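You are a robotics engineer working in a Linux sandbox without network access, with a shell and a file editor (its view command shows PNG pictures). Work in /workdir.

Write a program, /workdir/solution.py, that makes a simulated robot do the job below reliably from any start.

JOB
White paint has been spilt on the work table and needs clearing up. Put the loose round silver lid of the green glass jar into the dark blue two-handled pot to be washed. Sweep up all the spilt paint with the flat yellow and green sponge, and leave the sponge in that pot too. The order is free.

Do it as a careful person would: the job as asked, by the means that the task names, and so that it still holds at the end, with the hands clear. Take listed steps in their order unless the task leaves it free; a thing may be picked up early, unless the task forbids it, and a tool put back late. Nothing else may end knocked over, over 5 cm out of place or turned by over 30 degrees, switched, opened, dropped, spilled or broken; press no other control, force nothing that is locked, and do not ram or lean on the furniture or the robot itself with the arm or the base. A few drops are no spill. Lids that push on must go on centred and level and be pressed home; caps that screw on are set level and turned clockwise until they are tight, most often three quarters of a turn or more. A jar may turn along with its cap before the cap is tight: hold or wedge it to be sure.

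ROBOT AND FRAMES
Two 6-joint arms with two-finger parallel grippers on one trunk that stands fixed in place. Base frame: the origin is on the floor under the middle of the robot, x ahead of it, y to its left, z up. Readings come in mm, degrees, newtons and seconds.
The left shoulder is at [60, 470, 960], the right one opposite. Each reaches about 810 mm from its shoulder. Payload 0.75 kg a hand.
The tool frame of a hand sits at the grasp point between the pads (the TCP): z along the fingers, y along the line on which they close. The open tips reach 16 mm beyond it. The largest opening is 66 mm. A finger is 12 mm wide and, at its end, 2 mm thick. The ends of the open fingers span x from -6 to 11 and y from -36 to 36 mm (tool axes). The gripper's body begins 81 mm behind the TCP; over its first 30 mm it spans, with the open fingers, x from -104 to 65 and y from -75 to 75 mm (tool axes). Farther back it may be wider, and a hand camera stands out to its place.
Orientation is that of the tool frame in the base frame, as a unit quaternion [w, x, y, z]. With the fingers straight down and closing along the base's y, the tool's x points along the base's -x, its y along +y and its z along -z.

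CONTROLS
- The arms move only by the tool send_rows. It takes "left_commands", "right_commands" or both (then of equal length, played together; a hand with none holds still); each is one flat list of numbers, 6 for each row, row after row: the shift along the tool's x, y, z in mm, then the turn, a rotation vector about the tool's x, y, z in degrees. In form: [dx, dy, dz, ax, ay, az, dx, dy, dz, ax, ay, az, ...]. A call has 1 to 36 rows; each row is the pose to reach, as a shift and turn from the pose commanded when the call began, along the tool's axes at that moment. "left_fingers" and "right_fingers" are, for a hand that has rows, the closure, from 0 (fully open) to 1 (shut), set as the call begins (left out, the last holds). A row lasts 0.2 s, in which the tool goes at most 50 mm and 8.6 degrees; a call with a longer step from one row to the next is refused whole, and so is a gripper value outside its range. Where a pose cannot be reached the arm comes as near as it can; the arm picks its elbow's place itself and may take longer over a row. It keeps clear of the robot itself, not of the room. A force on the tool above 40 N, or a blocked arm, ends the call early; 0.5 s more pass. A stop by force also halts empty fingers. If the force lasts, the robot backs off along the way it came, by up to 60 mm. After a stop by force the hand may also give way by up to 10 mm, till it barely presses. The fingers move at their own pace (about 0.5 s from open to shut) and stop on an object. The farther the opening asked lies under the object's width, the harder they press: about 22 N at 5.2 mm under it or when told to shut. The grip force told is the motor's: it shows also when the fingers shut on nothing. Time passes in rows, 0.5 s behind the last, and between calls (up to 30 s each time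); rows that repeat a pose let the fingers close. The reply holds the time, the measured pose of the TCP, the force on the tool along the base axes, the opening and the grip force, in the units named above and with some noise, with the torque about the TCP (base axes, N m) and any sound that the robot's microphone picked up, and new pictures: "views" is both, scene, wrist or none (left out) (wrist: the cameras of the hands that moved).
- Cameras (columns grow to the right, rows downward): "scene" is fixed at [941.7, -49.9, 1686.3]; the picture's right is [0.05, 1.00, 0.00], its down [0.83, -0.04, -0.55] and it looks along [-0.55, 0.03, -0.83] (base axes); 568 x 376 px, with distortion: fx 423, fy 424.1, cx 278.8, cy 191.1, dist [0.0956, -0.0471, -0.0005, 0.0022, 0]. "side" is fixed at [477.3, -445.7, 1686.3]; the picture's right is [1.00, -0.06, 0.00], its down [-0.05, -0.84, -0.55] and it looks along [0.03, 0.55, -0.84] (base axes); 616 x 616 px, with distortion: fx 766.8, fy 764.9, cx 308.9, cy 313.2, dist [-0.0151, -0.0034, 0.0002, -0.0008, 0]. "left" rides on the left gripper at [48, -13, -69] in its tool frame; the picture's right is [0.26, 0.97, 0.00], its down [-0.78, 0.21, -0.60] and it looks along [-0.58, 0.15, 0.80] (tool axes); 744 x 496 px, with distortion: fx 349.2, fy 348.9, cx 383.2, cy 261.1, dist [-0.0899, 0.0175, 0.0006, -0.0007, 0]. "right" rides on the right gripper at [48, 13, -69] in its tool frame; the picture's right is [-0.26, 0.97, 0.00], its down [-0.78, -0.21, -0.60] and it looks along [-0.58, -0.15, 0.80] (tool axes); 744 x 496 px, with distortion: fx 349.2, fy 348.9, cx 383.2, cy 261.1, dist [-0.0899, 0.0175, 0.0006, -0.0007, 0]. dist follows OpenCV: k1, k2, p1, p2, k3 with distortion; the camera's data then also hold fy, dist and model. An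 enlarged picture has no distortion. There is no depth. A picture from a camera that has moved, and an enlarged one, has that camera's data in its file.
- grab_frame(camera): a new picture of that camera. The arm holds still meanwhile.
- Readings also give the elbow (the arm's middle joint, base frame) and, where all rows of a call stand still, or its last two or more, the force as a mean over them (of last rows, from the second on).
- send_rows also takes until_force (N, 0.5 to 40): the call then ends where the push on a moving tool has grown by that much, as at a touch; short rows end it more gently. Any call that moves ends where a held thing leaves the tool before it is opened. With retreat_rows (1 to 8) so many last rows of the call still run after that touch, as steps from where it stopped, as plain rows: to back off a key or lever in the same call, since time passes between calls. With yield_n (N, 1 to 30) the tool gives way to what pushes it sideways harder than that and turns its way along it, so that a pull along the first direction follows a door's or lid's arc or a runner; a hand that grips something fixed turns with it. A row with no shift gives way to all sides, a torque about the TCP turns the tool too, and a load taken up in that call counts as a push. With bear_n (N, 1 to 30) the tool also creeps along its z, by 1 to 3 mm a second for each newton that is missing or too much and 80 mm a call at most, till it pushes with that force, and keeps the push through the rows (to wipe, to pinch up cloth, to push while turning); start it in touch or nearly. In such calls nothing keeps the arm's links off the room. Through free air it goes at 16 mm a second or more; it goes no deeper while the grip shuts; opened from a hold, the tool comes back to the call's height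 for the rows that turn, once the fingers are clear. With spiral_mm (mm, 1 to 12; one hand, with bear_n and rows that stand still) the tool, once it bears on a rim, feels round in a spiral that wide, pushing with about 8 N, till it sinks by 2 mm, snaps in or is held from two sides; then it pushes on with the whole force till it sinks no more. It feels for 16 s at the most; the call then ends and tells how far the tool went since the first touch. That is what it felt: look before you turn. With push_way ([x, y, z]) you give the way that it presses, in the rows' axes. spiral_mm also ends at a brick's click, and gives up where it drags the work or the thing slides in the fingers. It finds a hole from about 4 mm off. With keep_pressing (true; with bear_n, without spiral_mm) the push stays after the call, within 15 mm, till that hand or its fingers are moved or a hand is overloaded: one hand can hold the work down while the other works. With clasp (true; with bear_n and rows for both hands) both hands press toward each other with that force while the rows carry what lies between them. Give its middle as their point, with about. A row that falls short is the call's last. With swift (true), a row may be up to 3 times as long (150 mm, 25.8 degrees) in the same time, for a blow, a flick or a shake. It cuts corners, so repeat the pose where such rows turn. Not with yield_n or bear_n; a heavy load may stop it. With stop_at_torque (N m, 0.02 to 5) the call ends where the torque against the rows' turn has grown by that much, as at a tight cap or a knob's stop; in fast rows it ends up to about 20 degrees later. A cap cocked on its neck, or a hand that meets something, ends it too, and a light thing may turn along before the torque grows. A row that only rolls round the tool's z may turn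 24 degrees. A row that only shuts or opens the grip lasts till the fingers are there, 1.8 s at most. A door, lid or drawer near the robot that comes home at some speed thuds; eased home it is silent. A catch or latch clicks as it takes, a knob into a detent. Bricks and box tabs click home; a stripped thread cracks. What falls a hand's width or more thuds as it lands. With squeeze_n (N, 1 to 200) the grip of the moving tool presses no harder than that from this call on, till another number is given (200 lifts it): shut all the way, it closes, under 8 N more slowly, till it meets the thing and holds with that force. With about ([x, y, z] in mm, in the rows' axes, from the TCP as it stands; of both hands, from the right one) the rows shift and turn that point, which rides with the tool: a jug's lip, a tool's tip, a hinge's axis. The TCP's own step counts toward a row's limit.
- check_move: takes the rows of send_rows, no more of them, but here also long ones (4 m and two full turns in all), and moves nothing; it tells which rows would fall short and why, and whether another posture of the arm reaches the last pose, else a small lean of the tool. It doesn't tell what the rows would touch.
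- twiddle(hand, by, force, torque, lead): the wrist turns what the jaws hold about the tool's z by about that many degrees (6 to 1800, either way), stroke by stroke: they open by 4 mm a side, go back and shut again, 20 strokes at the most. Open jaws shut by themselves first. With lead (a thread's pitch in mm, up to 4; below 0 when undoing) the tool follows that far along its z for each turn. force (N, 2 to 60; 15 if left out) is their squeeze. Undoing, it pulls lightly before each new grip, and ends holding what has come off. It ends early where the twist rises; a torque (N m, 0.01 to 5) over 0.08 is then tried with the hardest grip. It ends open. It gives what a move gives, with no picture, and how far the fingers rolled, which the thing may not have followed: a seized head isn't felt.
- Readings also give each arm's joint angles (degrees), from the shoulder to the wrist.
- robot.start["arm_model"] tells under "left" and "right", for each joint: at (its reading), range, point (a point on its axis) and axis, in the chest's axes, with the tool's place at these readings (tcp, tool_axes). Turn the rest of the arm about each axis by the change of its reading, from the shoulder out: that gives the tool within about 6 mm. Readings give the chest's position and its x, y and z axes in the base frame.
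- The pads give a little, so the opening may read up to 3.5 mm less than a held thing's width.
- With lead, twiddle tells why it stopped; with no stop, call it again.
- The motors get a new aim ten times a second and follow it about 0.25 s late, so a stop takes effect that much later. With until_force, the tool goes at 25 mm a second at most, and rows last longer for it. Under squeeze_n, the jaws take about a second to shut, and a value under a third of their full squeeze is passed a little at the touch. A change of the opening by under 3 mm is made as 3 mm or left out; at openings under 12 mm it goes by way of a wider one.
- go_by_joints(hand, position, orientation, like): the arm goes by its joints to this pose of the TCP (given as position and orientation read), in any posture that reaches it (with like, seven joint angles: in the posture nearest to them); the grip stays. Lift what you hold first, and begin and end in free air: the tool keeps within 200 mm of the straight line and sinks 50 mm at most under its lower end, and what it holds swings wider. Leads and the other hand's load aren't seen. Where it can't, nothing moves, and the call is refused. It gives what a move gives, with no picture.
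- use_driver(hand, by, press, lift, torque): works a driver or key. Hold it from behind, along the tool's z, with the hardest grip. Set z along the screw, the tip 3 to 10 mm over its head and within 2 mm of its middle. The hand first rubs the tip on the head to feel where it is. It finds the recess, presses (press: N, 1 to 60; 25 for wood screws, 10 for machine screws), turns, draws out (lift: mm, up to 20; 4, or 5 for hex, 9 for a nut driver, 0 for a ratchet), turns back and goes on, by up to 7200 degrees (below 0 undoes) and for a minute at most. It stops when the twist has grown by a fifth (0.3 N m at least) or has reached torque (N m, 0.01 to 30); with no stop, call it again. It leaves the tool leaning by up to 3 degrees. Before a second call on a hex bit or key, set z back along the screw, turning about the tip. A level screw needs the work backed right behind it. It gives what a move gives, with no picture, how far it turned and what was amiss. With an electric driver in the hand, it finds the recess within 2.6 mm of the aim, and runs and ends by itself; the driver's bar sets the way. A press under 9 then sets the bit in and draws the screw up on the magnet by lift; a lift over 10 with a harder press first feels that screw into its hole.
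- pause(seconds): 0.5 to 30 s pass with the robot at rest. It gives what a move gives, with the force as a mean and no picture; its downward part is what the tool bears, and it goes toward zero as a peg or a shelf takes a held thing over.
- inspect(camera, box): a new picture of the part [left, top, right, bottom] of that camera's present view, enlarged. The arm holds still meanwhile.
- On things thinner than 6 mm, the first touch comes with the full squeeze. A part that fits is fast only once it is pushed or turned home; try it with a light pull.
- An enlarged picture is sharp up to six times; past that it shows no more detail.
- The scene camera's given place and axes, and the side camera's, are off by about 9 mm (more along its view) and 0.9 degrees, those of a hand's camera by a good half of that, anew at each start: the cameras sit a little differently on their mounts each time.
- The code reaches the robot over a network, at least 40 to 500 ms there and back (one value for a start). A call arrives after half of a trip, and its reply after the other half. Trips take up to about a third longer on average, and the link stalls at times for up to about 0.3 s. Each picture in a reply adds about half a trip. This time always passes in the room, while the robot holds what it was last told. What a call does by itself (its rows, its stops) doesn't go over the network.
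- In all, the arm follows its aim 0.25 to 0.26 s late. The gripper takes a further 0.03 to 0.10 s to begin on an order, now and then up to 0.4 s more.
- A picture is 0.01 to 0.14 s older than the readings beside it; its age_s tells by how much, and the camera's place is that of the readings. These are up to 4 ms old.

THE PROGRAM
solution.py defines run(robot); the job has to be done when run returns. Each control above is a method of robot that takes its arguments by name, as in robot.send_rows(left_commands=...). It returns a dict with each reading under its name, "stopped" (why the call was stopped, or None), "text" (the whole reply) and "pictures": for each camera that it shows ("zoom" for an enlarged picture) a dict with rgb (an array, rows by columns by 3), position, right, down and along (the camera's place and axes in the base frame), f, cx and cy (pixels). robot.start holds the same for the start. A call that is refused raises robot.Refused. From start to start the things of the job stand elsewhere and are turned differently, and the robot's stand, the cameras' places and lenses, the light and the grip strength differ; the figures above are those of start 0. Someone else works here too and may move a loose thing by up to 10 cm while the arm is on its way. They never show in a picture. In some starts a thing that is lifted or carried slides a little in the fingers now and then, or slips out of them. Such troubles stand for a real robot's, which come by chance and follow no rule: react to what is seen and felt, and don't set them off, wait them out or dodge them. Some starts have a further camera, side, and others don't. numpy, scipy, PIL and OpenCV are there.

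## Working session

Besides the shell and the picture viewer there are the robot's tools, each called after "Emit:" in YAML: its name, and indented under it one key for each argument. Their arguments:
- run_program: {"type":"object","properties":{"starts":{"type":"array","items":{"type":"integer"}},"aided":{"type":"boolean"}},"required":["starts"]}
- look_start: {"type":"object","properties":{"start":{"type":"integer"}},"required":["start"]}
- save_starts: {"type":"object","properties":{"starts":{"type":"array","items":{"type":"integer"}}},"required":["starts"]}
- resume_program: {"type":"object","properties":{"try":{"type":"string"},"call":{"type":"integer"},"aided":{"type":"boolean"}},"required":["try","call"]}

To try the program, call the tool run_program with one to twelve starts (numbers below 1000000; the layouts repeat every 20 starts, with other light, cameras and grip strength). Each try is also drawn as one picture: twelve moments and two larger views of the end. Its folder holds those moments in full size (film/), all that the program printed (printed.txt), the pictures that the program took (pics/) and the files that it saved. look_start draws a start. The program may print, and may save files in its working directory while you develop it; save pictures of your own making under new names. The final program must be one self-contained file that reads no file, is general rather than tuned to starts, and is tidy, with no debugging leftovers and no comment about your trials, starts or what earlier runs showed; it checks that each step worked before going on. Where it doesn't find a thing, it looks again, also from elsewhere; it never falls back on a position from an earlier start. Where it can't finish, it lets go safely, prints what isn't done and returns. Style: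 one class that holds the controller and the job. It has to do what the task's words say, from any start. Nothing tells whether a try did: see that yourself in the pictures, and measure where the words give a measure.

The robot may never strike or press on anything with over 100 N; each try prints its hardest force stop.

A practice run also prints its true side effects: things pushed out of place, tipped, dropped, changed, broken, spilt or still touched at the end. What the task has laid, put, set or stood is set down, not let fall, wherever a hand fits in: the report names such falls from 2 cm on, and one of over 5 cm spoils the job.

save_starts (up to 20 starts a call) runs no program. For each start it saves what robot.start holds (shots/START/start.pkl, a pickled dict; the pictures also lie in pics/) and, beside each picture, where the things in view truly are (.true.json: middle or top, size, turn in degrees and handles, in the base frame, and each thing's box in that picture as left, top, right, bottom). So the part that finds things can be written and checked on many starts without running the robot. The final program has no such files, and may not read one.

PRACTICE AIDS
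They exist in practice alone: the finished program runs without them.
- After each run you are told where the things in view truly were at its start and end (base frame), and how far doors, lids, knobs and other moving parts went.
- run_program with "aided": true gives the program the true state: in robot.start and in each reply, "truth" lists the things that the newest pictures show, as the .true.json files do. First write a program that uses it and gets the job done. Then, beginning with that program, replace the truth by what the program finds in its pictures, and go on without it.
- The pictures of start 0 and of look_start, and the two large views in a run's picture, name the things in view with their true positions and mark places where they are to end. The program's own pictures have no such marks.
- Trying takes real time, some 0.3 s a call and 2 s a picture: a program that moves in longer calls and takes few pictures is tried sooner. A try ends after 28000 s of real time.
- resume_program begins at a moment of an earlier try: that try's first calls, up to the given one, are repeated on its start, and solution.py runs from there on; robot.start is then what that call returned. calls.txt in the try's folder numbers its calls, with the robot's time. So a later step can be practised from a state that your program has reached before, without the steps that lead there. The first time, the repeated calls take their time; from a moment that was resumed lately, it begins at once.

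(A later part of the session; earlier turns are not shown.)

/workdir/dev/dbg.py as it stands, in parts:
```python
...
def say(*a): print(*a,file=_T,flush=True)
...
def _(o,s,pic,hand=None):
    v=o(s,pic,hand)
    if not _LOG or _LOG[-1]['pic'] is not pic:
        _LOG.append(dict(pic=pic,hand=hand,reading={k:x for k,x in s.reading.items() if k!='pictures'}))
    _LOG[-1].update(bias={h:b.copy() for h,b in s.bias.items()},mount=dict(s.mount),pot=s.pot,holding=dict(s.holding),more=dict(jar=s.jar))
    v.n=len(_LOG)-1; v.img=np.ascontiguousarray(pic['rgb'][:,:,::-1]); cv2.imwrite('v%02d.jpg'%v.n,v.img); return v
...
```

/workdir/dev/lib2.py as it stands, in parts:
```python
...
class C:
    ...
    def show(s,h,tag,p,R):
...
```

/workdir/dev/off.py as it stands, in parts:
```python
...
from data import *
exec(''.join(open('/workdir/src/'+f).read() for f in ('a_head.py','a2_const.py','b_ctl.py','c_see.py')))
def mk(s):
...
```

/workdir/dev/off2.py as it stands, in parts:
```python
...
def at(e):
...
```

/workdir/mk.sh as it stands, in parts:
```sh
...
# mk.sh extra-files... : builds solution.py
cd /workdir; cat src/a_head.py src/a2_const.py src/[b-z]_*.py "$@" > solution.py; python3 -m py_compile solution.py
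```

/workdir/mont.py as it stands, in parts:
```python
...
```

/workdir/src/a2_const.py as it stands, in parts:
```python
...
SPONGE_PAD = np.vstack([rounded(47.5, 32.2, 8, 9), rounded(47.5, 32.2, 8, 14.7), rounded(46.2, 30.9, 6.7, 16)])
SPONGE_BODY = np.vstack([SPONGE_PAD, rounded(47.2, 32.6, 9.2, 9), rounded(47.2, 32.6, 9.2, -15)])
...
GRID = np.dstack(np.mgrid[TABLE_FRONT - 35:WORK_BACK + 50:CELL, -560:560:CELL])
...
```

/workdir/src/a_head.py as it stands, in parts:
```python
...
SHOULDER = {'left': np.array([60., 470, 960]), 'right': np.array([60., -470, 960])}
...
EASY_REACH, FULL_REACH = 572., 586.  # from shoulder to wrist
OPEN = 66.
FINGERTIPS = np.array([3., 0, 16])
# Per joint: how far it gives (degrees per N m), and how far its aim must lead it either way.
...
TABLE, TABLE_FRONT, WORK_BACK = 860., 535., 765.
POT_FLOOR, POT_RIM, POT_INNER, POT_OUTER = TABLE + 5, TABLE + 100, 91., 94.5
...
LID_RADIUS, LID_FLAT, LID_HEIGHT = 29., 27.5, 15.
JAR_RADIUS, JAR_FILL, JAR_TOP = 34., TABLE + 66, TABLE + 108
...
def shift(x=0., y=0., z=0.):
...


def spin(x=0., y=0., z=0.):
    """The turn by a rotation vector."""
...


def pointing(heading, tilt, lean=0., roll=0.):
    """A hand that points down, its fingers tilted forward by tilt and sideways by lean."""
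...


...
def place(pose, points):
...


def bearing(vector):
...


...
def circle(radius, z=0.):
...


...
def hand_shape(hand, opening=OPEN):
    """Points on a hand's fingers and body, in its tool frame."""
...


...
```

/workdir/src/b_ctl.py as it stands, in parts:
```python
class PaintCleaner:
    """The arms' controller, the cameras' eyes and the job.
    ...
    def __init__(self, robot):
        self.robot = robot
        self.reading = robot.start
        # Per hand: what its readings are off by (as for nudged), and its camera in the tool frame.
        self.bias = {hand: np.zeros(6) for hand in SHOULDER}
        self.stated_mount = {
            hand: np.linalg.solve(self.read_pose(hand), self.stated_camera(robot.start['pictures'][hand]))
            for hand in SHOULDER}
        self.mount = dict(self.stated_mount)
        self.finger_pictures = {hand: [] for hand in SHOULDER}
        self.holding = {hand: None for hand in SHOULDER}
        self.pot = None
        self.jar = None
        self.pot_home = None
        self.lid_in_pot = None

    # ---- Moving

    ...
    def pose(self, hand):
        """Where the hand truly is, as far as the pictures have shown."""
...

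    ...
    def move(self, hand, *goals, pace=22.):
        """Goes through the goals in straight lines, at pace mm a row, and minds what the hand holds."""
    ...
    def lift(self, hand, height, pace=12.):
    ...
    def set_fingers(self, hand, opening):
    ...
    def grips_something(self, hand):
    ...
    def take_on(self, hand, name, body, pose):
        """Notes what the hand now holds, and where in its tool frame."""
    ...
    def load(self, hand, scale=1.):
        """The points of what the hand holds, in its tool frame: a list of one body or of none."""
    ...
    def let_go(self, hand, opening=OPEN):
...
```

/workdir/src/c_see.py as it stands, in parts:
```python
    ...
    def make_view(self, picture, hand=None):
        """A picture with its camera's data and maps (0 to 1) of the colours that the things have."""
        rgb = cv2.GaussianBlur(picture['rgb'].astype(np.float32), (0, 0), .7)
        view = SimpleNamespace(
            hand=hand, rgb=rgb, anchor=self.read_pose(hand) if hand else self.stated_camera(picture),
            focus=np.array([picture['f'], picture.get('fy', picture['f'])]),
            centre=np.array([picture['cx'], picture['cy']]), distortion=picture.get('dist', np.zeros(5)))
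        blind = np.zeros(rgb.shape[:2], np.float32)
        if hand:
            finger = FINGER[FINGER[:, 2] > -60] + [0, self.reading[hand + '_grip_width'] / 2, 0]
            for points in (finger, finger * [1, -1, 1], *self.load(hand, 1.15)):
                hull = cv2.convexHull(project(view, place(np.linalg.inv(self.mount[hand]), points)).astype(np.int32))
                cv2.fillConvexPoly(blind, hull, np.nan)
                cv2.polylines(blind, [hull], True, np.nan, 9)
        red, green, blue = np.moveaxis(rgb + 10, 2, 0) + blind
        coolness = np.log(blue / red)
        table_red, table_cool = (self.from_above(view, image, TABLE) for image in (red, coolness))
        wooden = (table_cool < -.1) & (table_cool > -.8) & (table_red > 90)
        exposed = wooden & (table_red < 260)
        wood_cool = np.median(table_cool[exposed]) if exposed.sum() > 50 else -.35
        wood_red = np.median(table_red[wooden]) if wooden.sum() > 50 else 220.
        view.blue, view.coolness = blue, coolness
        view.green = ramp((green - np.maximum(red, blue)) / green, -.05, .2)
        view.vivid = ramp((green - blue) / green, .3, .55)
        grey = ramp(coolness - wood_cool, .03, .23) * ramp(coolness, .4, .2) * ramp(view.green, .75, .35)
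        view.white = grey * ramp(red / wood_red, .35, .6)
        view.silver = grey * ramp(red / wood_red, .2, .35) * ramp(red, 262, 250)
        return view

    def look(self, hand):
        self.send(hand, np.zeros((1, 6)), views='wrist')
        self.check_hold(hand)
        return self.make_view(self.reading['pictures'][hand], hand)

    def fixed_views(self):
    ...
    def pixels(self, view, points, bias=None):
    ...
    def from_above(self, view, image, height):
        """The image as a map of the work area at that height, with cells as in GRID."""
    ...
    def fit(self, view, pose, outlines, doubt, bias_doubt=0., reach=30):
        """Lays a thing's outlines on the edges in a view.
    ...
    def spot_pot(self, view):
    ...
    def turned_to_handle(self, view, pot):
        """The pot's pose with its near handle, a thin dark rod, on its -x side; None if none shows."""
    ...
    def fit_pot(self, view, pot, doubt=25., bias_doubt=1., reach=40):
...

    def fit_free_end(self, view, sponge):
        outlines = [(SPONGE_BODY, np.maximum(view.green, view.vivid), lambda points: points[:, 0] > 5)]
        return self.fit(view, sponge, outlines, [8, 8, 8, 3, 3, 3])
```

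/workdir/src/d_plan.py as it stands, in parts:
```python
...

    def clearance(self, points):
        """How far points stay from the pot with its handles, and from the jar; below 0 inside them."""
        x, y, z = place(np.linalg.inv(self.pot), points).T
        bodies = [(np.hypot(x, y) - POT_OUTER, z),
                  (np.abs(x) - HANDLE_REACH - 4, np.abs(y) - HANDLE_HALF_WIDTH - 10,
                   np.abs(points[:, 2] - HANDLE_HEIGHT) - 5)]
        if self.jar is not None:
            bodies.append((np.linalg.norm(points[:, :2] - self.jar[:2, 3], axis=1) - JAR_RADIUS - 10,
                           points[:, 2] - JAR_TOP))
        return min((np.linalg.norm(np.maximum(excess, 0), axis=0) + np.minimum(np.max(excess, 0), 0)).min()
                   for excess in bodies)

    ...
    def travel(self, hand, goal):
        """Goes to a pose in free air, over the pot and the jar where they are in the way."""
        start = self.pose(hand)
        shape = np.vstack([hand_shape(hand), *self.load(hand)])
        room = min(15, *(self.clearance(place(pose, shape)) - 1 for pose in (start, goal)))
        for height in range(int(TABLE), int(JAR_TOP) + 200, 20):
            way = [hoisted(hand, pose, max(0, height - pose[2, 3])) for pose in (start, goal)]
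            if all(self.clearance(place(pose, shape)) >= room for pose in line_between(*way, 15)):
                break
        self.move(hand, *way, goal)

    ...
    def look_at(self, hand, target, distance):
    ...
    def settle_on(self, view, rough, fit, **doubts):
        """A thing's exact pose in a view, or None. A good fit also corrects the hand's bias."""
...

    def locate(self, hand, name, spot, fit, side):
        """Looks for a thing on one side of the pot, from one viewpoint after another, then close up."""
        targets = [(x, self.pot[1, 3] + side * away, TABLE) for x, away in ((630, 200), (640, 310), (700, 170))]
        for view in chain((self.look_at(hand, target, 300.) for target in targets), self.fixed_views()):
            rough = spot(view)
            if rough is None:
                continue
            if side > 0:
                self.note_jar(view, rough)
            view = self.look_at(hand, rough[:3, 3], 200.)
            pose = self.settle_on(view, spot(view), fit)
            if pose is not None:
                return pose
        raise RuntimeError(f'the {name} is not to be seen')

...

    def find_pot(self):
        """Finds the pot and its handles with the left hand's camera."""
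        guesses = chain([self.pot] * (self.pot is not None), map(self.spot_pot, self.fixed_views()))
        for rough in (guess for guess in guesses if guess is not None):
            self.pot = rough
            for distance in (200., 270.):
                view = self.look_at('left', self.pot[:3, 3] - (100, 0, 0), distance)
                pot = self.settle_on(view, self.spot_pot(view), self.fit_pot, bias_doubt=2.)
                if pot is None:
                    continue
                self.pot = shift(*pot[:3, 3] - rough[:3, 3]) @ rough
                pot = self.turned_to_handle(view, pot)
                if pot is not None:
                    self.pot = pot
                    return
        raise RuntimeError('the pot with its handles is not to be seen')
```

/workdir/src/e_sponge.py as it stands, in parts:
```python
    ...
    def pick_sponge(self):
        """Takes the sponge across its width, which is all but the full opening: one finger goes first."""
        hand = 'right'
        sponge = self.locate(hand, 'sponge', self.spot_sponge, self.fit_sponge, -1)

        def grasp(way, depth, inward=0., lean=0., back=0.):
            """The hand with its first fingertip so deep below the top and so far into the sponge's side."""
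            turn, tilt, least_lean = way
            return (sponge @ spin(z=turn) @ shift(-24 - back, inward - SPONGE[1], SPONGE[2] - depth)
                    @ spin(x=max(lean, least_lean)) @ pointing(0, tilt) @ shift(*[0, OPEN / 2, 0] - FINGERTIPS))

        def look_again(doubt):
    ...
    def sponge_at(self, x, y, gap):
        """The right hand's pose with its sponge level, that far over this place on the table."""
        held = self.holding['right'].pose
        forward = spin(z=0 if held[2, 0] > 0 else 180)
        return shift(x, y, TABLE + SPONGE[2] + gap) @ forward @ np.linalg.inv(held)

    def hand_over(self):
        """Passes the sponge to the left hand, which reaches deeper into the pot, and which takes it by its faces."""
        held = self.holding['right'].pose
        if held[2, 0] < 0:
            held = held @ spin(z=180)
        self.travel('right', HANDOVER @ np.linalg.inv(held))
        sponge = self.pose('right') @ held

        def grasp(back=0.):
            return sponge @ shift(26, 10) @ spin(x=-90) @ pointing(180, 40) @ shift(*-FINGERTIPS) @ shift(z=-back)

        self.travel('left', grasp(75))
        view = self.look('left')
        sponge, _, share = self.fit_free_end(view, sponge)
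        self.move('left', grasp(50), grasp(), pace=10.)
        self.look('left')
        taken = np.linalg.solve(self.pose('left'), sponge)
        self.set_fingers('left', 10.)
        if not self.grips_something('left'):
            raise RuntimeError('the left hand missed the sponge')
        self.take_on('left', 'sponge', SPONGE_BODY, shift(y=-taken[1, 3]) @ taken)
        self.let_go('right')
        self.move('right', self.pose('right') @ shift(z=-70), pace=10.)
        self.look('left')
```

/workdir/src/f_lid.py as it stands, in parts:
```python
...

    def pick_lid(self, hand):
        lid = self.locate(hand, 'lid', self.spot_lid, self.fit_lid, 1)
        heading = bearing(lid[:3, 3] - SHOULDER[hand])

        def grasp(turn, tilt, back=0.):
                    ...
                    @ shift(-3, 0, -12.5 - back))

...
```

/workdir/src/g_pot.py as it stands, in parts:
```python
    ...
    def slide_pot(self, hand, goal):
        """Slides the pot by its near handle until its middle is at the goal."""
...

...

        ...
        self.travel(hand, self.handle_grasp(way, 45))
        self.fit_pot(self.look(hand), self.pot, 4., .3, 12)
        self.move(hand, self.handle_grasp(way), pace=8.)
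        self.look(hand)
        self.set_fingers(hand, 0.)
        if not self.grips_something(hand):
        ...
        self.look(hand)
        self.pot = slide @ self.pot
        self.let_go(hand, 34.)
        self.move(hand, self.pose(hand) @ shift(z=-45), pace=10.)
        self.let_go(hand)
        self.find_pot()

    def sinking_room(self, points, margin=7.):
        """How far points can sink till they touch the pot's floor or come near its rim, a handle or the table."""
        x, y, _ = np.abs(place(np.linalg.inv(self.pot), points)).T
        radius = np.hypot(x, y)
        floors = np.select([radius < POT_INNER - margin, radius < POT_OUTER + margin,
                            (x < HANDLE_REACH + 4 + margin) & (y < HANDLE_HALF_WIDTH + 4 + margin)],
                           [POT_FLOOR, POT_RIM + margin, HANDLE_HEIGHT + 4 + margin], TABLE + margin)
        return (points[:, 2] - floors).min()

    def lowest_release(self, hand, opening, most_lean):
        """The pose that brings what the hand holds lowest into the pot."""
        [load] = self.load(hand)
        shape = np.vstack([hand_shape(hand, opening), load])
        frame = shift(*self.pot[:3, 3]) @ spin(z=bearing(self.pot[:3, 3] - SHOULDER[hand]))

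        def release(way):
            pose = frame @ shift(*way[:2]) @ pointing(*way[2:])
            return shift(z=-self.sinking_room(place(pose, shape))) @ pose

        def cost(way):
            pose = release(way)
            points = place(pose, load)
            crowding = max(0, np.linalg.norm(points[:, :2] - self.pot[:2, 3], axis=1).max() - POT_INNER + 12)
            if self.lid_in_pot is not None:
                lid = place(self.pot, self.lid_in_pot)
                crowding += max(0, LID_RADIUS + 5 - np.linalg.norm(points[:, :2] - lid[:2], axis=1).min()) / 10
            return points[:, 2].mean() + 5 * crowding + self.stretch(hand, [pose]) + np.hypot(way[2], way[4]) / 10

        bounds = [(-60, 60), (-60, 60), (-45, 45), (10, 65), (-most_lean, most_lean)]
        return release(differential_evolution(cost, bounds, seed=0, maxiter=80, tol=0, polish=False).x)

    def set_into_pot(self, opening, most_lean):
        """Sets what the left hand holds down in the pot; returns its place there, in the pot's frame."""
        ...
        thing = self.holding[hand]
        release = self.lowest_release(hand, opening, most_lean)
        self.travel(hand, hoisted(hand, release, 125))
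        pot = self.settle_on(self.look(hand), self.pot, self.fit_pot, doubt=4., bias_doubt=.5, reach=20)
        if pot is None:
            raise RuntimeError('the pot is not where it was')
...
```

View /workdir/view/a.png

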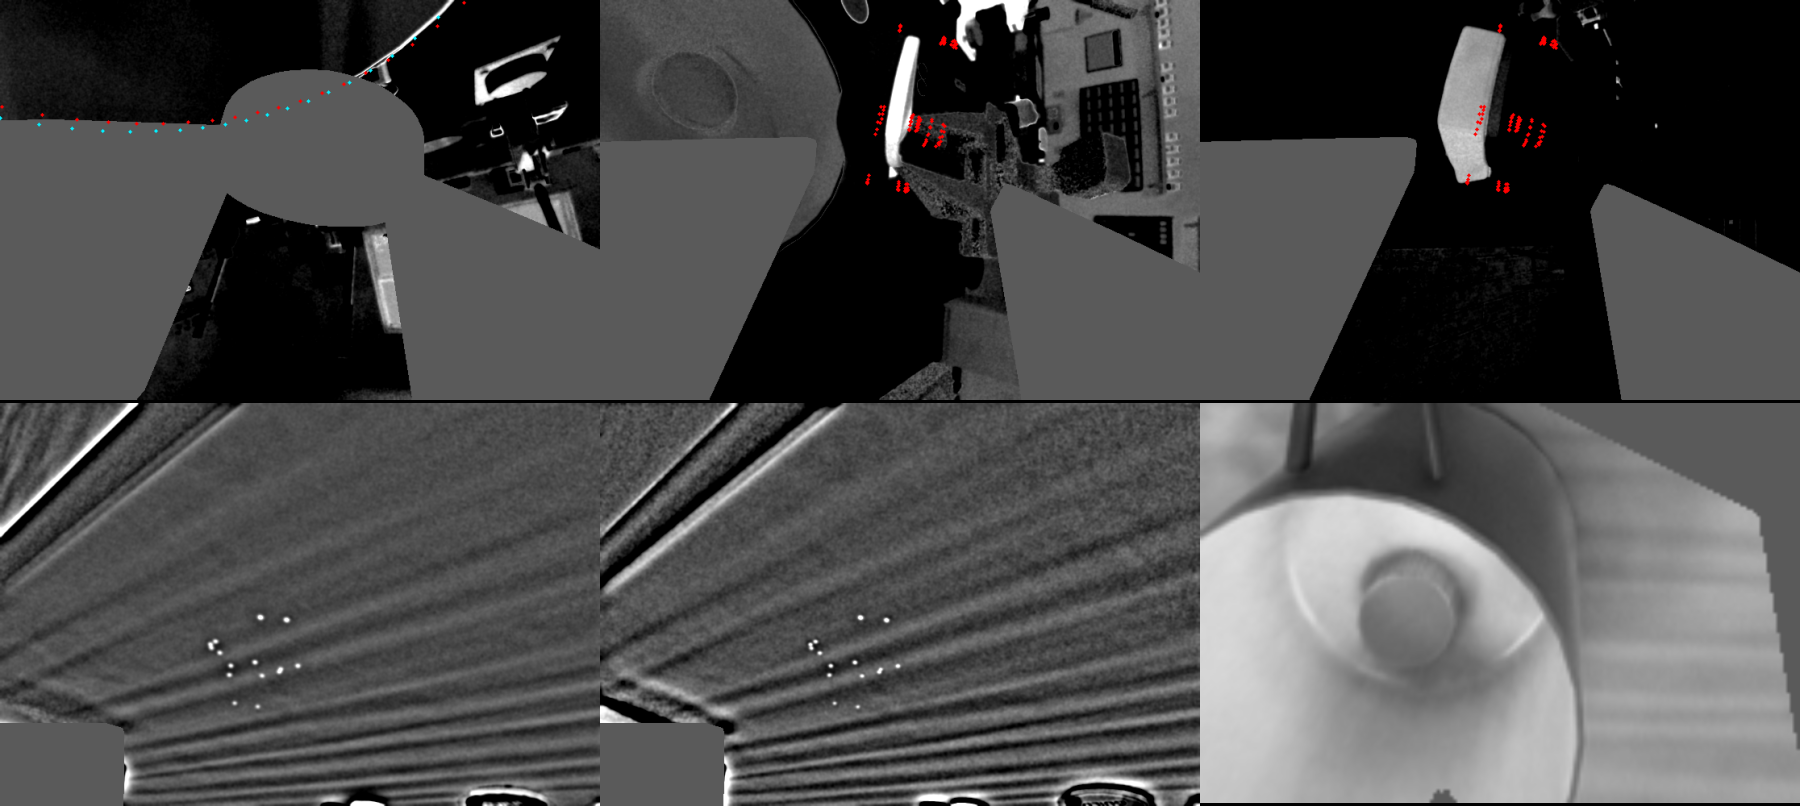

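```bash
cd /workdir; python3 - <<'E'
from dev.ed import *
sub('b_ctl.py',"        self.holding = {hand","        self.wood_colours = {hand: [] for hand in SHOULDER}\n        self.holding = {hand")
sub('b_ctl.py',"        self.lid_in_pot = None\n","        self.lid_in_pot = None\n        self.paint = None\n")
cut('c_see.py',"        table_red, table_cool","        view.blue, view","""        wood_cool, wood_red = self.wood_colour(view, coolness, red)
""")
sub('c_see.py',"    def look(self, hand):",'''    def wood_colour(self, view, coolness, red):
        """The table's coolness and red as a camera sees them; for a hand's, over its first pictures."""
        colours = self.wood_colours.get(view.hand, [])
        if len(colours) < 3:
            cool, red = (self.from_above(view, image, TABLE).ravel() for image in (coolness, red))
            wooden = (cool < -.1) & (cool > -.8) & (red > 90)
            exposed = wooden & (red < 260)
            colours.append((np.median(cool[exposed]) if exposed.sum() > 50 else -.35,
                            np.median(red[wooden]) if wooden.sum() > 50 else 220.))
        return np.median(colours, 0)

    def look(self, hand):''')
cut('c_see.py','    def fit_free_end',None,'''    def fit_free_end(self, view, sponge):
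        """Fits the half of the sponge that stands out of the other hand, starting from its yellow patch."""
        foam = self.pixels(view, place(sponge, SPONGE_BODY[SPONGE_BODY[:, 2] < 9.01]))
        expected = cv2.moments(cv2.convexHull(foam.astype(np.float32)))
        middle = np.array([expected['m10'], expected['m01']]) / expected['m00']
        _, _, stats, centres = cv2.connectedComponentsWithStats((view.vivid > .4).astype(np.uint8))
        weights = stats[1:, cv2.CC_STAT_AREA] * (np.linalg.norm(centres[1:] - middle, axis=1) < 130)
        if weights.max(initial=0) < expected['m00'] / 4:
            return sponge, self.bias[view.hand], 0.
        camera = self.camera(view)
        offset = (centres[1 + np.argmax(weights)] - middle) / view.focus * np.linalg.solve(camera, sponge)[2, 3]
        outlines = [(SPONGE_PAD, view.green, lambda points: points[:, 0] > 0),
                    (SPONGE_BODY, view.vivid, lambda points: (points[:, 0] > 0) & (points[:, 2] < 9.01))]
        return self.fit(view, shift(*camera[:3, :2] @ offset) @ sponge, outlines, [6, 6, 6, 4, 4, 4], reach=20)

    def paint_in(self, view):
        """A map as in GRID: 1 at the edges of wet paint and at its drops, 0 on bare wood, else NaN."""
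        clutter = ((view.green > .5) | (view.vivid > .5) | (view.blue < 45)).astype(np.uint8)
        pot = place(self.pot, np.vstack([circle(POT_OUTER + 6), circle(POT_OUTER, TABLE - POT_RIM)]))
        cv2.fillConvexPoly(clutter, cv2.convexHull(self.pixels(view, pot).astype(np.int32)), 1)
        contrasts = [cv2.GaussianBlur(image, (0, 0), 1) - cv2.GaussianBlur(image, (29, 29), 6)
                     for image in (np.where(clutter, np.nan, view.coolness), np.log(view.blue))]
        contrast = np.minimum(*contrasts)
        self.dbg = contrast
        paint = cv2.dilate((contrast > .06).astype(np.float32), np.ones((5, 5))) + 0 * contrast
        work_area = (GRID[..., 0] > TABLE_FRONT + 15) & (GRID[..., 0] < WORK_BACK - 15)
        return np.where(work_area, np.round(self.from_above(view, paint, TABLE)), np.nan)
''')
cut('d_plan.py','    def locate',"        for view in chain",'''    def views_beside_pot(self, hand):
        """Views of the table on that hand's side of the pot, from one viewpoint after another."""
        side = np.sign(SHOULDER[hand][1])
        for x, y in ((630, 220), (640, 330), (700, 170), (590, 130)):
            yield self.look_at(hand, (x, 30 + side * y, TABLE), 300.)
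        yield from self.fixed_views()

    def locate(self, hand, name, spot, fit):
        """Looks for a thing until a close view confirms it."""
''')
sub('d_plan.py',"for view in chain((self.look_at(hand, target, 300.) for target in targets), self.fixed_views()):","for view in self.views_beside_pot(hand):")
sub('d_plan.py',"if side > 0:","if hand == 'left':")
cut('d_plan.py','    def find_pot',None,'''    def find_pot(self, hand='left'):
        """Finds the pot with a hand's camera, and its handles where they show."""
        guesses = chain([self.pot] * (self.pot is not None), map(self.spot_pot, self.fixed_views()))
        heading = None if self.pot is None else bearing(self.pot[:2, 0])
        for rough in (guess for guess in guesses if guess is not None):
            self.pot = shift(*rough[:3, 3]) @ spin(z=heading or 0)
            for distance in (200., 270.):
                aim = self.pot[:3, 3]
                view = self.look_at(hand, aim - (100, 0, 0), distance)
                pot = self.settle_on(view, self.spot_pot(view), self.fit_pot, bias_doubt=2.)
                if pot is None:
                    continue
                turned = self.turned_to_handle(view, pot)
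                self.pot = pot @ spin(z=heading or 0) if turned is None else turned
                if np.linalg.norm(pot[:3, 3] - aim) < 45 and (turned is not None or heading is not None):
                    return view
        raise RuntimeError('the pot with its handles is not to be seen')
''')
sub('e_sponge.py',"self.fit_sponge, -1)","self.fit_sponge)")
cut('e_sponge.py','    def hand_over',"        held = self.holding['right'].pose\n        if",'''    def find_paint(self):
        for view in self.views_beside_pot('right'):
            paint = GRID[(self.paint_in(view) == 1) & (GRID[..., 1] < self.pot[1, 3])]
            if len(paint) > 40:
                return paint
        raise RuntimeError('the paint is not to be seen')

    def wipe(self, paint):
        """Strokes from both sides toward the paint's middle, lane by lane, so that none is pushed outward."""
        (front, right), (back, left) = paint.min(0), paint.max(0)
        lanes = int((back - front) / 85) + 1
        for x in np.linspace(front, back, 2 * lanes + 1)[1::2]:
            middle = (left + right) / 2
            clear = next((y for y in np.arange(left + 25, right - 60, -5)
                          if self.clearance(place(self.sponge_at(x, y, 0), self.shape('right'))) > 5), None)
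            if clear is None:
                raise RuntimeError('the pot stands in the way of the sponge')
            strokes = [(clear, middle - 20), (right - 25, middle + 10), (middle + 25, middle - 10)]
            self.travel('right', self.sponge_at(x, clear, 25))
            self.move('right', *[self.sponge_at(x, min(y, clear), gap) for start, end in strokes
                                 for y, gap in ((start, 20), (start, -8), (end, -8), (end, 20))], pace=12.)

    def paint_left(self, distance):
        """The drops that the left hand's camera finds round the wiped area, with the sponge out of the way."""
        low, high = self.paint.min(0) - (50, 90), self.paint.max(0) + (50, 90)
        self.travel('right', self.sponge_at(595, low[1] - 80, 20))
        view = self.look_at('left', (*(low + high) / 2, TABLE), distance)
        corners = self.pixels(view, np.array([(x, y, TABLE) for x, y in product(*zip(low, high))]))
        size = view.rgb.shape[1::-1]
        box = np.clip([corners.min(0), corners.max(0)], 0, size).astype(int).ravel().tolist()
        zoom = self.make_view(self.robot.inspect(camera='left', box=box)['pictures']['zoom'], 'left')
        bias = self.bias['left']
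        self.find_pot()
        self.bias['left'] = bias
        paint = self.paint_in(zoom)
        wiped = np.all((GRID > self.paint.min(0)) & (GRID < self.paint.max(0)), axis=-1)
        say('paint cover %.2f' % np.isfinite(paint[wiped]).mean(), np.sum(paint == 1))
        if np.isfinite(paint[wiped]).mean() < .7:
            raise RuntimeError('the wiped area is hidden')
        return GRID[(paint == 1) & np.all((GRID > low) & (GRID < high), axis=-1)]

    def hand_over(self):
        """Passes the sponge to the left hand, which reaches deeper into the pot, and which takes it by its faces."""
''')
cut('e_sponge.py',"        self.travel('left', grasp(75))","        self.take_on('left'",'''        self.travel('left', grasp(80))
        for back in (40, 0):
            sponge, _, share = self.fit_free_end(self.look('left'), sponge)
            if share < .5:
                raise RuntimeError('the sponge is not clearly seen in the right hand')
            self.move('left', grasp(back + 30), grasp(back), pace=10.)
        taken = np.linalg.solve(self.pose('left'), sponge)
        self.set_fingers('left', 10.)
        if not self.grips_something('left'):
            self.let_go('left')
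            self.move('left', grasp(80), pace=10.)
            raise RuntimeError('the left hand missed the sponge')
''')
sub('e_sponge.py',"        self.look('left')\n","        self.move('right', self.rest_pose('right'))\n")
sub('d_plan.py',"        shape = np.vstack([hand_shape(hand), *self.load(hand)])\n","        shape = self.shape(hand)\n")
sub('d_plan.py',"    def clearance(",'''    def shape(self, hand, opening=OPEN):
        """Points on a hand and on what it holds, in its tool frame."""
        return np.vstack([hand_shape(hand, opening), *self.load(hand)])

    def rest_pose(self, hand):
        """Clear of the work, and over the table in case a load slips."""
        side = np.sign(SHOULDER[hand][1])
        return shift(575, 300 * side, JAR_TOP + 85) @ pointing(-20 * side, 35)

    def clearance(''')
sub('f_lid.py',"self.fit_lid, 1)","self.fit_lid)")
sub('f_lid.py',"    def pick_lid(self, hand):\n","    def pick_lid(self):\n        hand = 'left'\n")
sub('g_pot.py',"np.vstack([hand_shape(hand, opening), load])","self.shape(hand, opening)")
sub('g_pot.py',"""        self.fit_pot(self.look(hand), self.pot, 4., .3, 12)
""","""        self.confirm_pot(hand)
""")
sub('g_pot.py',"""        self.look(hand)
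        self.set_fingers(hand, 0.)""","""        self.set_fingers(hand, 0.)""")
sub('g_pot.py',"""        self.look(hand)
        self.pot = slide""","""        self.pot = slide""")
sub('g_pot.py',"""        self.let_go(hand)
        self.find_pot()
""",'''        self.let_go(hand)
        self.find_pot(hand)

    def draw_pot_near(self, hand, lid=None):
        """Slides the pot to where the left hand reaches its floor, as far as the lid and the jar allow."""
        start = self.pot[:2, 3]

        def cost(goal):
            way = np.linspace(start, goal, 8)[1:]
            crowding = sum(max(0, POT_OUTER + room - np.linalg.norm(way - thing[:2, 3], axis=1).min())
                           for thing, room in ((lid, LID_RADIUS + 25), (self.jar, JAR_RADIUS + 35)) if thing is not None)
            beyond = max(0, np.linalg.norm(goal - SHOULDER['left'][:2]) - NEAR_ENOUGH)
            return beyond + 5 * crowding + np.linalg.norm(goal - start) / 4

        goal = np.array(min(product(np.arange(TABLE_FRONT + 55, WORK_BACK - 50, 5), start[1] + np.arange(0, 250, 5)),
                            key=lambda goal: cost(np.array(goal))))
        if cost(start) - cost(goal) < 12:
            return
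        if hand == 'right':
            self.travel('left', self.rest_pose('left'))
            self.find_pot(hand)
        if self.pot_home is None:
            self.pot_home = self.pot[:2, 3]
        self.slide_pot(hand, goal)
        if hand == 'right':
            self.travel(hand, self.rest_pose(hand))
            self.find_pot()

    def confirm_pot(self, hand):
        """Corrects the pot's place from the part of its rim that a hand close by sees."""
        pot = self.settle_on(self.look(hand), self.pot, self.fit_pot, doubt=4., bias_doubt=.5, reach=20)
        if pot is None or np.linalg.norm(pot[:3, 3] - self.pot[:3, 3]) > 12:
            raise RuntimeError('the pot is not where it was')
        self.pot = pot
''')
cut('g_pot.py',"        pot = self.settle_on(self.look(hand), self.pot, self.fit_pot, doubt=4., bias_doubt=.5, reach=20)\n        if pot is None:","        release = self.lowest_release(hand, opening, most_lean)\n        self.move","        self.confirm_pot(hand)\n")
sub('g_pot.py',"""        self.look(hand)
        return spot""","""        self.let_go(hand)
        return spot""")
sub('a_head.py',"OPEN = 66.\n","NEAR_ENOUGH = 648.  # from the left shoulder to the pot's middle, for the fingers to reach its floor\nOPEN = 66.\n")
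E
cat > src/h_job.py <<'E'

    # ---- The job

    def put_lid_in_pot(self):
        self.find_pot()
        if not self.holding['left']:
            self.draw_pot_near('left', self.locate('left', 'lid', self.spot_lid, self.fit_lid))
            self.pick_lid()
        self.draw_pot_near('right')
        self.lid_in_pot = self.set_into_pot(OPEN, 25.)
        self.find_pot()

    def clear_up_paint(self):
        if self.paint is None:
            self.paint = self.find_paint()
        if not self.holding['right']:
            self.pick_sponge()
        clean_looks = 0
        for _ in range(9):
            self.wipe(self.paint)
            drops = self.paint_left(330. + 50 * clean_looks)
            say('drops', len(drops), self.paint.min(0), self.paint.max(0))
            clean_looks = 0 if len(drops) else clean_looks + 1
            if clean_looks == 2:
                return
            self.paint = np.vstack([self.paint, drops])
        raise RuntimeError('drops of paint are left')

    def put_sponge_in_pot(self):
        self.find_pot()
        if not self.holding['left']:
            if not self.holding['right']:
                self.pick_sponge()
            self.draw_pot_near('left')
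            self.hand_over()
        self.draw_pot_near('right')
        self.set_into_pot(50., 1.)
        self.find_pot()

    def put_pot_back(self):
        if self.pot_home is not None:
            self.slide_pot('left', self.pot_home)

    def back_off(self):
        for hand in SHOULDER:
            if not self.holding[hand]:
                self.let_go(hand)
            self.lift(hand, max(0, JAR_TOP + 60 - self.pose(hand)[2, 3]))

    def do_job(self):
        steps = {'the lid is not in the pot': self.put_lid_in_pot,
                 'the paint is not all swept up': self.clear_up_paint,
                 'the sponge is not in the pot': self.put_sponge_in_pot,
                 'the pot is not back in its place': self.put_pot_back}
        for lack, step in steps.items():
            for _ in range(3):
                try:
                    step()
                    break
                except (RuntimeError, self.robot.Refused) as trouble:
                    print(f'Trying again: {trouble}')
                    say('TROUBLE', trouble)
                    self.back_off()
            else:
                print(f'Not done: {lack}.')
                return
        for hand in SHOULDER:
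            self.travel(hand, self.rest_pose(hand))
E
cat > src/z_run.py <<'E'


def run(robot):
    PaintCleaner(robot).do_job()
E
sed -i 's/more=dict(jar=s.jar)/more=dict(jar=s.jar,paint=s.paint,wood_colours={h:list(x) for h,x in s.wood_colours.items()})/' dev/dbg.py; ./mk.sh dev/dbg.py
```

```text
(no output)
```

Emit:
run_program:
  starts: [21,30]
  aided: true

```text
start 21: the program ran to its end; ended at 120 s after 56 calls; force stops 0; side effects: dye pot was pushed out of place; jar/cap is still touched; picture: runs/020_start21/film.png
truly, at the start (base frame, mm): jar lid middle [590.0, 230.0, 867.0], turned 90.0 degrees; enamel dye pot middle [655.0, 70.0, 910.0], turned -180.0 degrees; sponge middle [632.0, -85.0, 876.0]
truly, at the end (base frame, mm): jar lid middle [646.0, 83.0, 1013.0], turned 84.0 degrees; enamel dye pot middle [590.0, 76.0, 910.0], turned 179.0 degrees; sponge middle [632.0, -85.0, 876.0]; badge blank middle [810.0, -20.0, 863.0], turned -90.0 degrees; plywood hang tag middle [800.0, 229.0, 862.0], turned -101.0 degrees; pigment jar middle [757.0, 335.0, 914.0], turned -41.0 degrees; badge blank middle [840.0, -95.0, 863.0], turned -90.0 degrees; plywood hang tag middle [850.0, 259.0, 862.0], turned -79.0 degrees; badge blank middle [810.0, -170.0, 863.0], turned -90.0 degrees; pattern weight middle [950.0, 60.0, 880.0], turned -144.0 degrees; plywood hang tag middle [900.0, 289.0, 862.0], turned -75.0 degrees; pattern weight middle [1025.0, 80.0, 880.0], turned 2.0 degrees; hole punch ram middle [1038.0, 230.0, 989.0], slid to -0.0 (shut 0.0, open 42.0); hole punch lever middle [1030.0, 230.0, 1133.0], turned to -0.0 degrees (shut 0.0, open 43.0); coat button middle [800.0, -285.0, 862.0], turned 142.0 degrees
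truly, parts that move: hole punch ram slides from 0 (shut) to 42 (open) mm: -0 at the start, -0 to -0 on the way, -0 at the end; hole punch lever turns from 0 (shut) to 43 (open) degrees: -0 at the start, -0 to -0 on the way, -0 at the end
Trying again: the pot is not where it was
Trying again: the pot is not where it was
Trying again: the pot is not where it was
Not done: the lid is not in the pot.

start 30: the program ran to its end; ended at 357 s after 146 calls; force stops 0; side effects: none; picture: runs/020_start30/film.png
truly, at the start (base frame, mm): jar lid middle [590.0, 180.0, 867.0], turned 90.0 degrees; enamel dye pot middle [634.0, 4.0, 910.0], turned 0.0 degrees; sponge middle [641.0, -144.0, 876.0]
truly, at the end (base frame, mm): jar lid middle [677.0, -24.0, 871.0], turned 84.0 degrees; enamel dye pot middle [630.0, 10.0, 910.0], turned -3.0 degrees; sponge middle [640.0, 11.0, 906.0]; pigment jar middle [698.0, 431.0, 914.0], turned 109.0 degrees; coat button middle [800.0, -335.0, 862.0], turned 142.0 degrees; coat button middle [800.0, -370.0, 862.0], turned 56.0 degrees; badge blank middle [810.0, -220.0, 863.0], turned -90.0 degrees; plywood hang tag middle [800.0, 179.0, 862.0], turned -101.0 degrees; coat button middle [835.0, -335.0, 862.0], turned -48.0 degrees; coat button middle [835.0, -370.0, 862.0], turned 165.0 degrees; plywood hang tag middle [850.0, 209.0, 862.0], turned -79.0 degrees; embossing folder middle [840.0, 420.0, 862.0], turned 90.0 degrees; badge blank middle [840.0, -145.0, 863.0], turned -90.0 degrees; badge blank middle [810.0, -70.0, 863.0], turned -90.0 degrees; plywood hang tag middle [900.0, 239.0, 862.0], turned -75.0 degrees; leather fob middle [800.0, -550.0, 863.0], turned 90.0 degrees
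truly, parts that move: hole punch lever turns from 0 (shut) to 43 (open) degrees: -0 at the start, -0 to -0 on the way, -0 at the end; badge press ram slides from 0 (shut) to 42 (open) mm: -0 at the start, -0 to -0 on the way, -0 at the end
```

```bash
cd /workdir; grep -B2 TROUBLE runs/020_start21/dbg.txt | cut -c1-130 | head -4; R=runs/020_start30; grep -E "way|release|truth|drops|cover|TROUBLE|stop" $R/dbg.txt | cut -c1-130; grep -B7 -A3 "l send 10" $R/dbg.txt | cut -c1-130; n=$(grep -B7 "l send 10" $R/dbg.txt | grep -o "v[0-9][0-9]"); python3 mont.py view/a.png 4 480 runs/020_start21/v11.jpg $(for x in $n; do echo $R/$x.jpg; done) $(ls $R/v*.jpg | tail -7 | head -5); cd dev; python3 - <<'E'
from off2 import *
l=load('020_start21'); c,v=at(l[11]); print(c.wood_colours); r=v.rgb[30:60,200:260].mean((0,1)); print(r,np.log((r[2]+10)/(r[0]+10)))
c,v=at(l[1]); r=v.rgb[170:190,420:440].mean((0,1)); print(r,np.log((r[2]+10)/(r[0]+10)))
E
```

```text
   68 l to [ 629.   81. 1019.  -61.   42.   29.] e [-0.3  1.  -3.3] 0.4 Fz -5.7 w 56.1 32.6
      fit v09 [586.9  75.9 960.    0.    0.    2. ] d [-1.4 -2.4  0. ] bias [-2.2 -0.9  0.9] q 0.27
TROUBLE the pot is not where it was
--
way (25, -15, 90)
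way (45, 25, -90)
release lid [ 41.4 -26.6 875.6] reach 577
truth [([634.0, 71.0, 877.0], 10)] [632.3  74.  875.6]
  170 r send 36 w 34.7 7.1 stopped in row 1 (right hand): the held thing left the tool; the commanded pose is now the measured one
paint cover 1.00 78
drops 78 [ 576. -282.] [ 642. -198.]
paint cover 1.00 0
drops 0 [ 562. -282.] [ 642. -198.]
paint cover 1.00 0
drops 0 [ 562. -282.] [ 642. -198.]
  280 l send 10 w 14.9 6.6 stopped in row 2 (left hand): the held thing left the tool; the commanded pose is now the measured one
  282 l send 10 w 7.8 22.9 stopped in row 2 (left hand): the held thing left the tool; the commanded pose is now the measured one
  283 l send 10 w 12.3 9.3 stopped in row 2 (left hand): the held thing left the tool; the commanded pose is now the measured one
  284 r send 66 w 65.4 0.2 stopped in row 1 (left hand): the held thing left the tool; the commanded pose is now the measured one
  285 r send 66 w 65.4 0.0 stopped in row 2 (left hand): the held thing left the tool; the commanded pose is now the measured one
release sponge [ 17.1  -1.4 905.7] reach 561
truth [([613.0, 91.0, 911.0], None)] [613.9 100.5 905.7]
way (25, -15, 90)
      fit v37 [592. 100. 960.   0.   0.   0.] d [-0.  2.  0.] bias [-4.8  0.6 -1. ] q 0.94
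  264 r to [ 589.  -79. 1022.   82.   77.   -3.] e [-2.2 -3.1 -8.1] 1.2 Fz 0.0 w 34.6 6.5
  271 l to [ 522.   25. 1085. -151.  -32.   59.] e [ 1.1  0.7 -1.7] 0.3 Fz -3.4 w 65.9 0.0
      fit v38 [ 596.4  -46.2 1012.6   29.2  -32.3   72.1] d [-3.4 -5.2  3.1] bias [-4.8  0.6 -1. ] q 0.86
  274 l to [ 556.   10. 1054. -152.  -28.   59.] e [ 0.7 -1.1 -3.1] 0.3 Fz -4.1 w 65.9 0.0
      fit v39 [ 593.7  -44.1 1013.    29.2  -34.4   72.5] d [-6.5  1.7  0.8] bias [-4.8  0.6 -1. ] q 0.66
  278 l to [ 577.  -14. 1036. -152.  -30.   59.] e [-0.5 -0.8  2.2] 0.3 Fz -4.5 w 65.9 0.1
  280 l send 10 w 14.9 6.6 stopped in row 2 (left hand): the held thing left the tool; the commanded pose is now the measured one
  282 l send 10 w 7.8 22.9 stopped in row 2 (left hand): the held thing left the tool; the commanded pose is now the measured one
  283 l send 10 w 12.3 9.3 stopped in row 2 (left hand): the held thing left the tool; the commanded pose is now the measured one
  284 r send 66 w 65.4 0.2 stopped in row 1 (left hand): the held thing left the tool; the commanded pose is now the measured one
  285 r send 66 w 65.4 0.0 stopped in row 2 (left hand): the held thing left the tool; the commanded pose is now the measured one
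  287 r send 66 w 65.6 0.2
{'left': [(np.float32(-0.37035), np.float32(233.86072)), (np.float32(-0.37356082), np.float32(233.47638)), (np.float32(-0.37517345), np.float32(234.55338))], 'right': []}
[75.7 66.2 46.6] -0.4156126
[238.  243.4 233.6] -0.017880926
```

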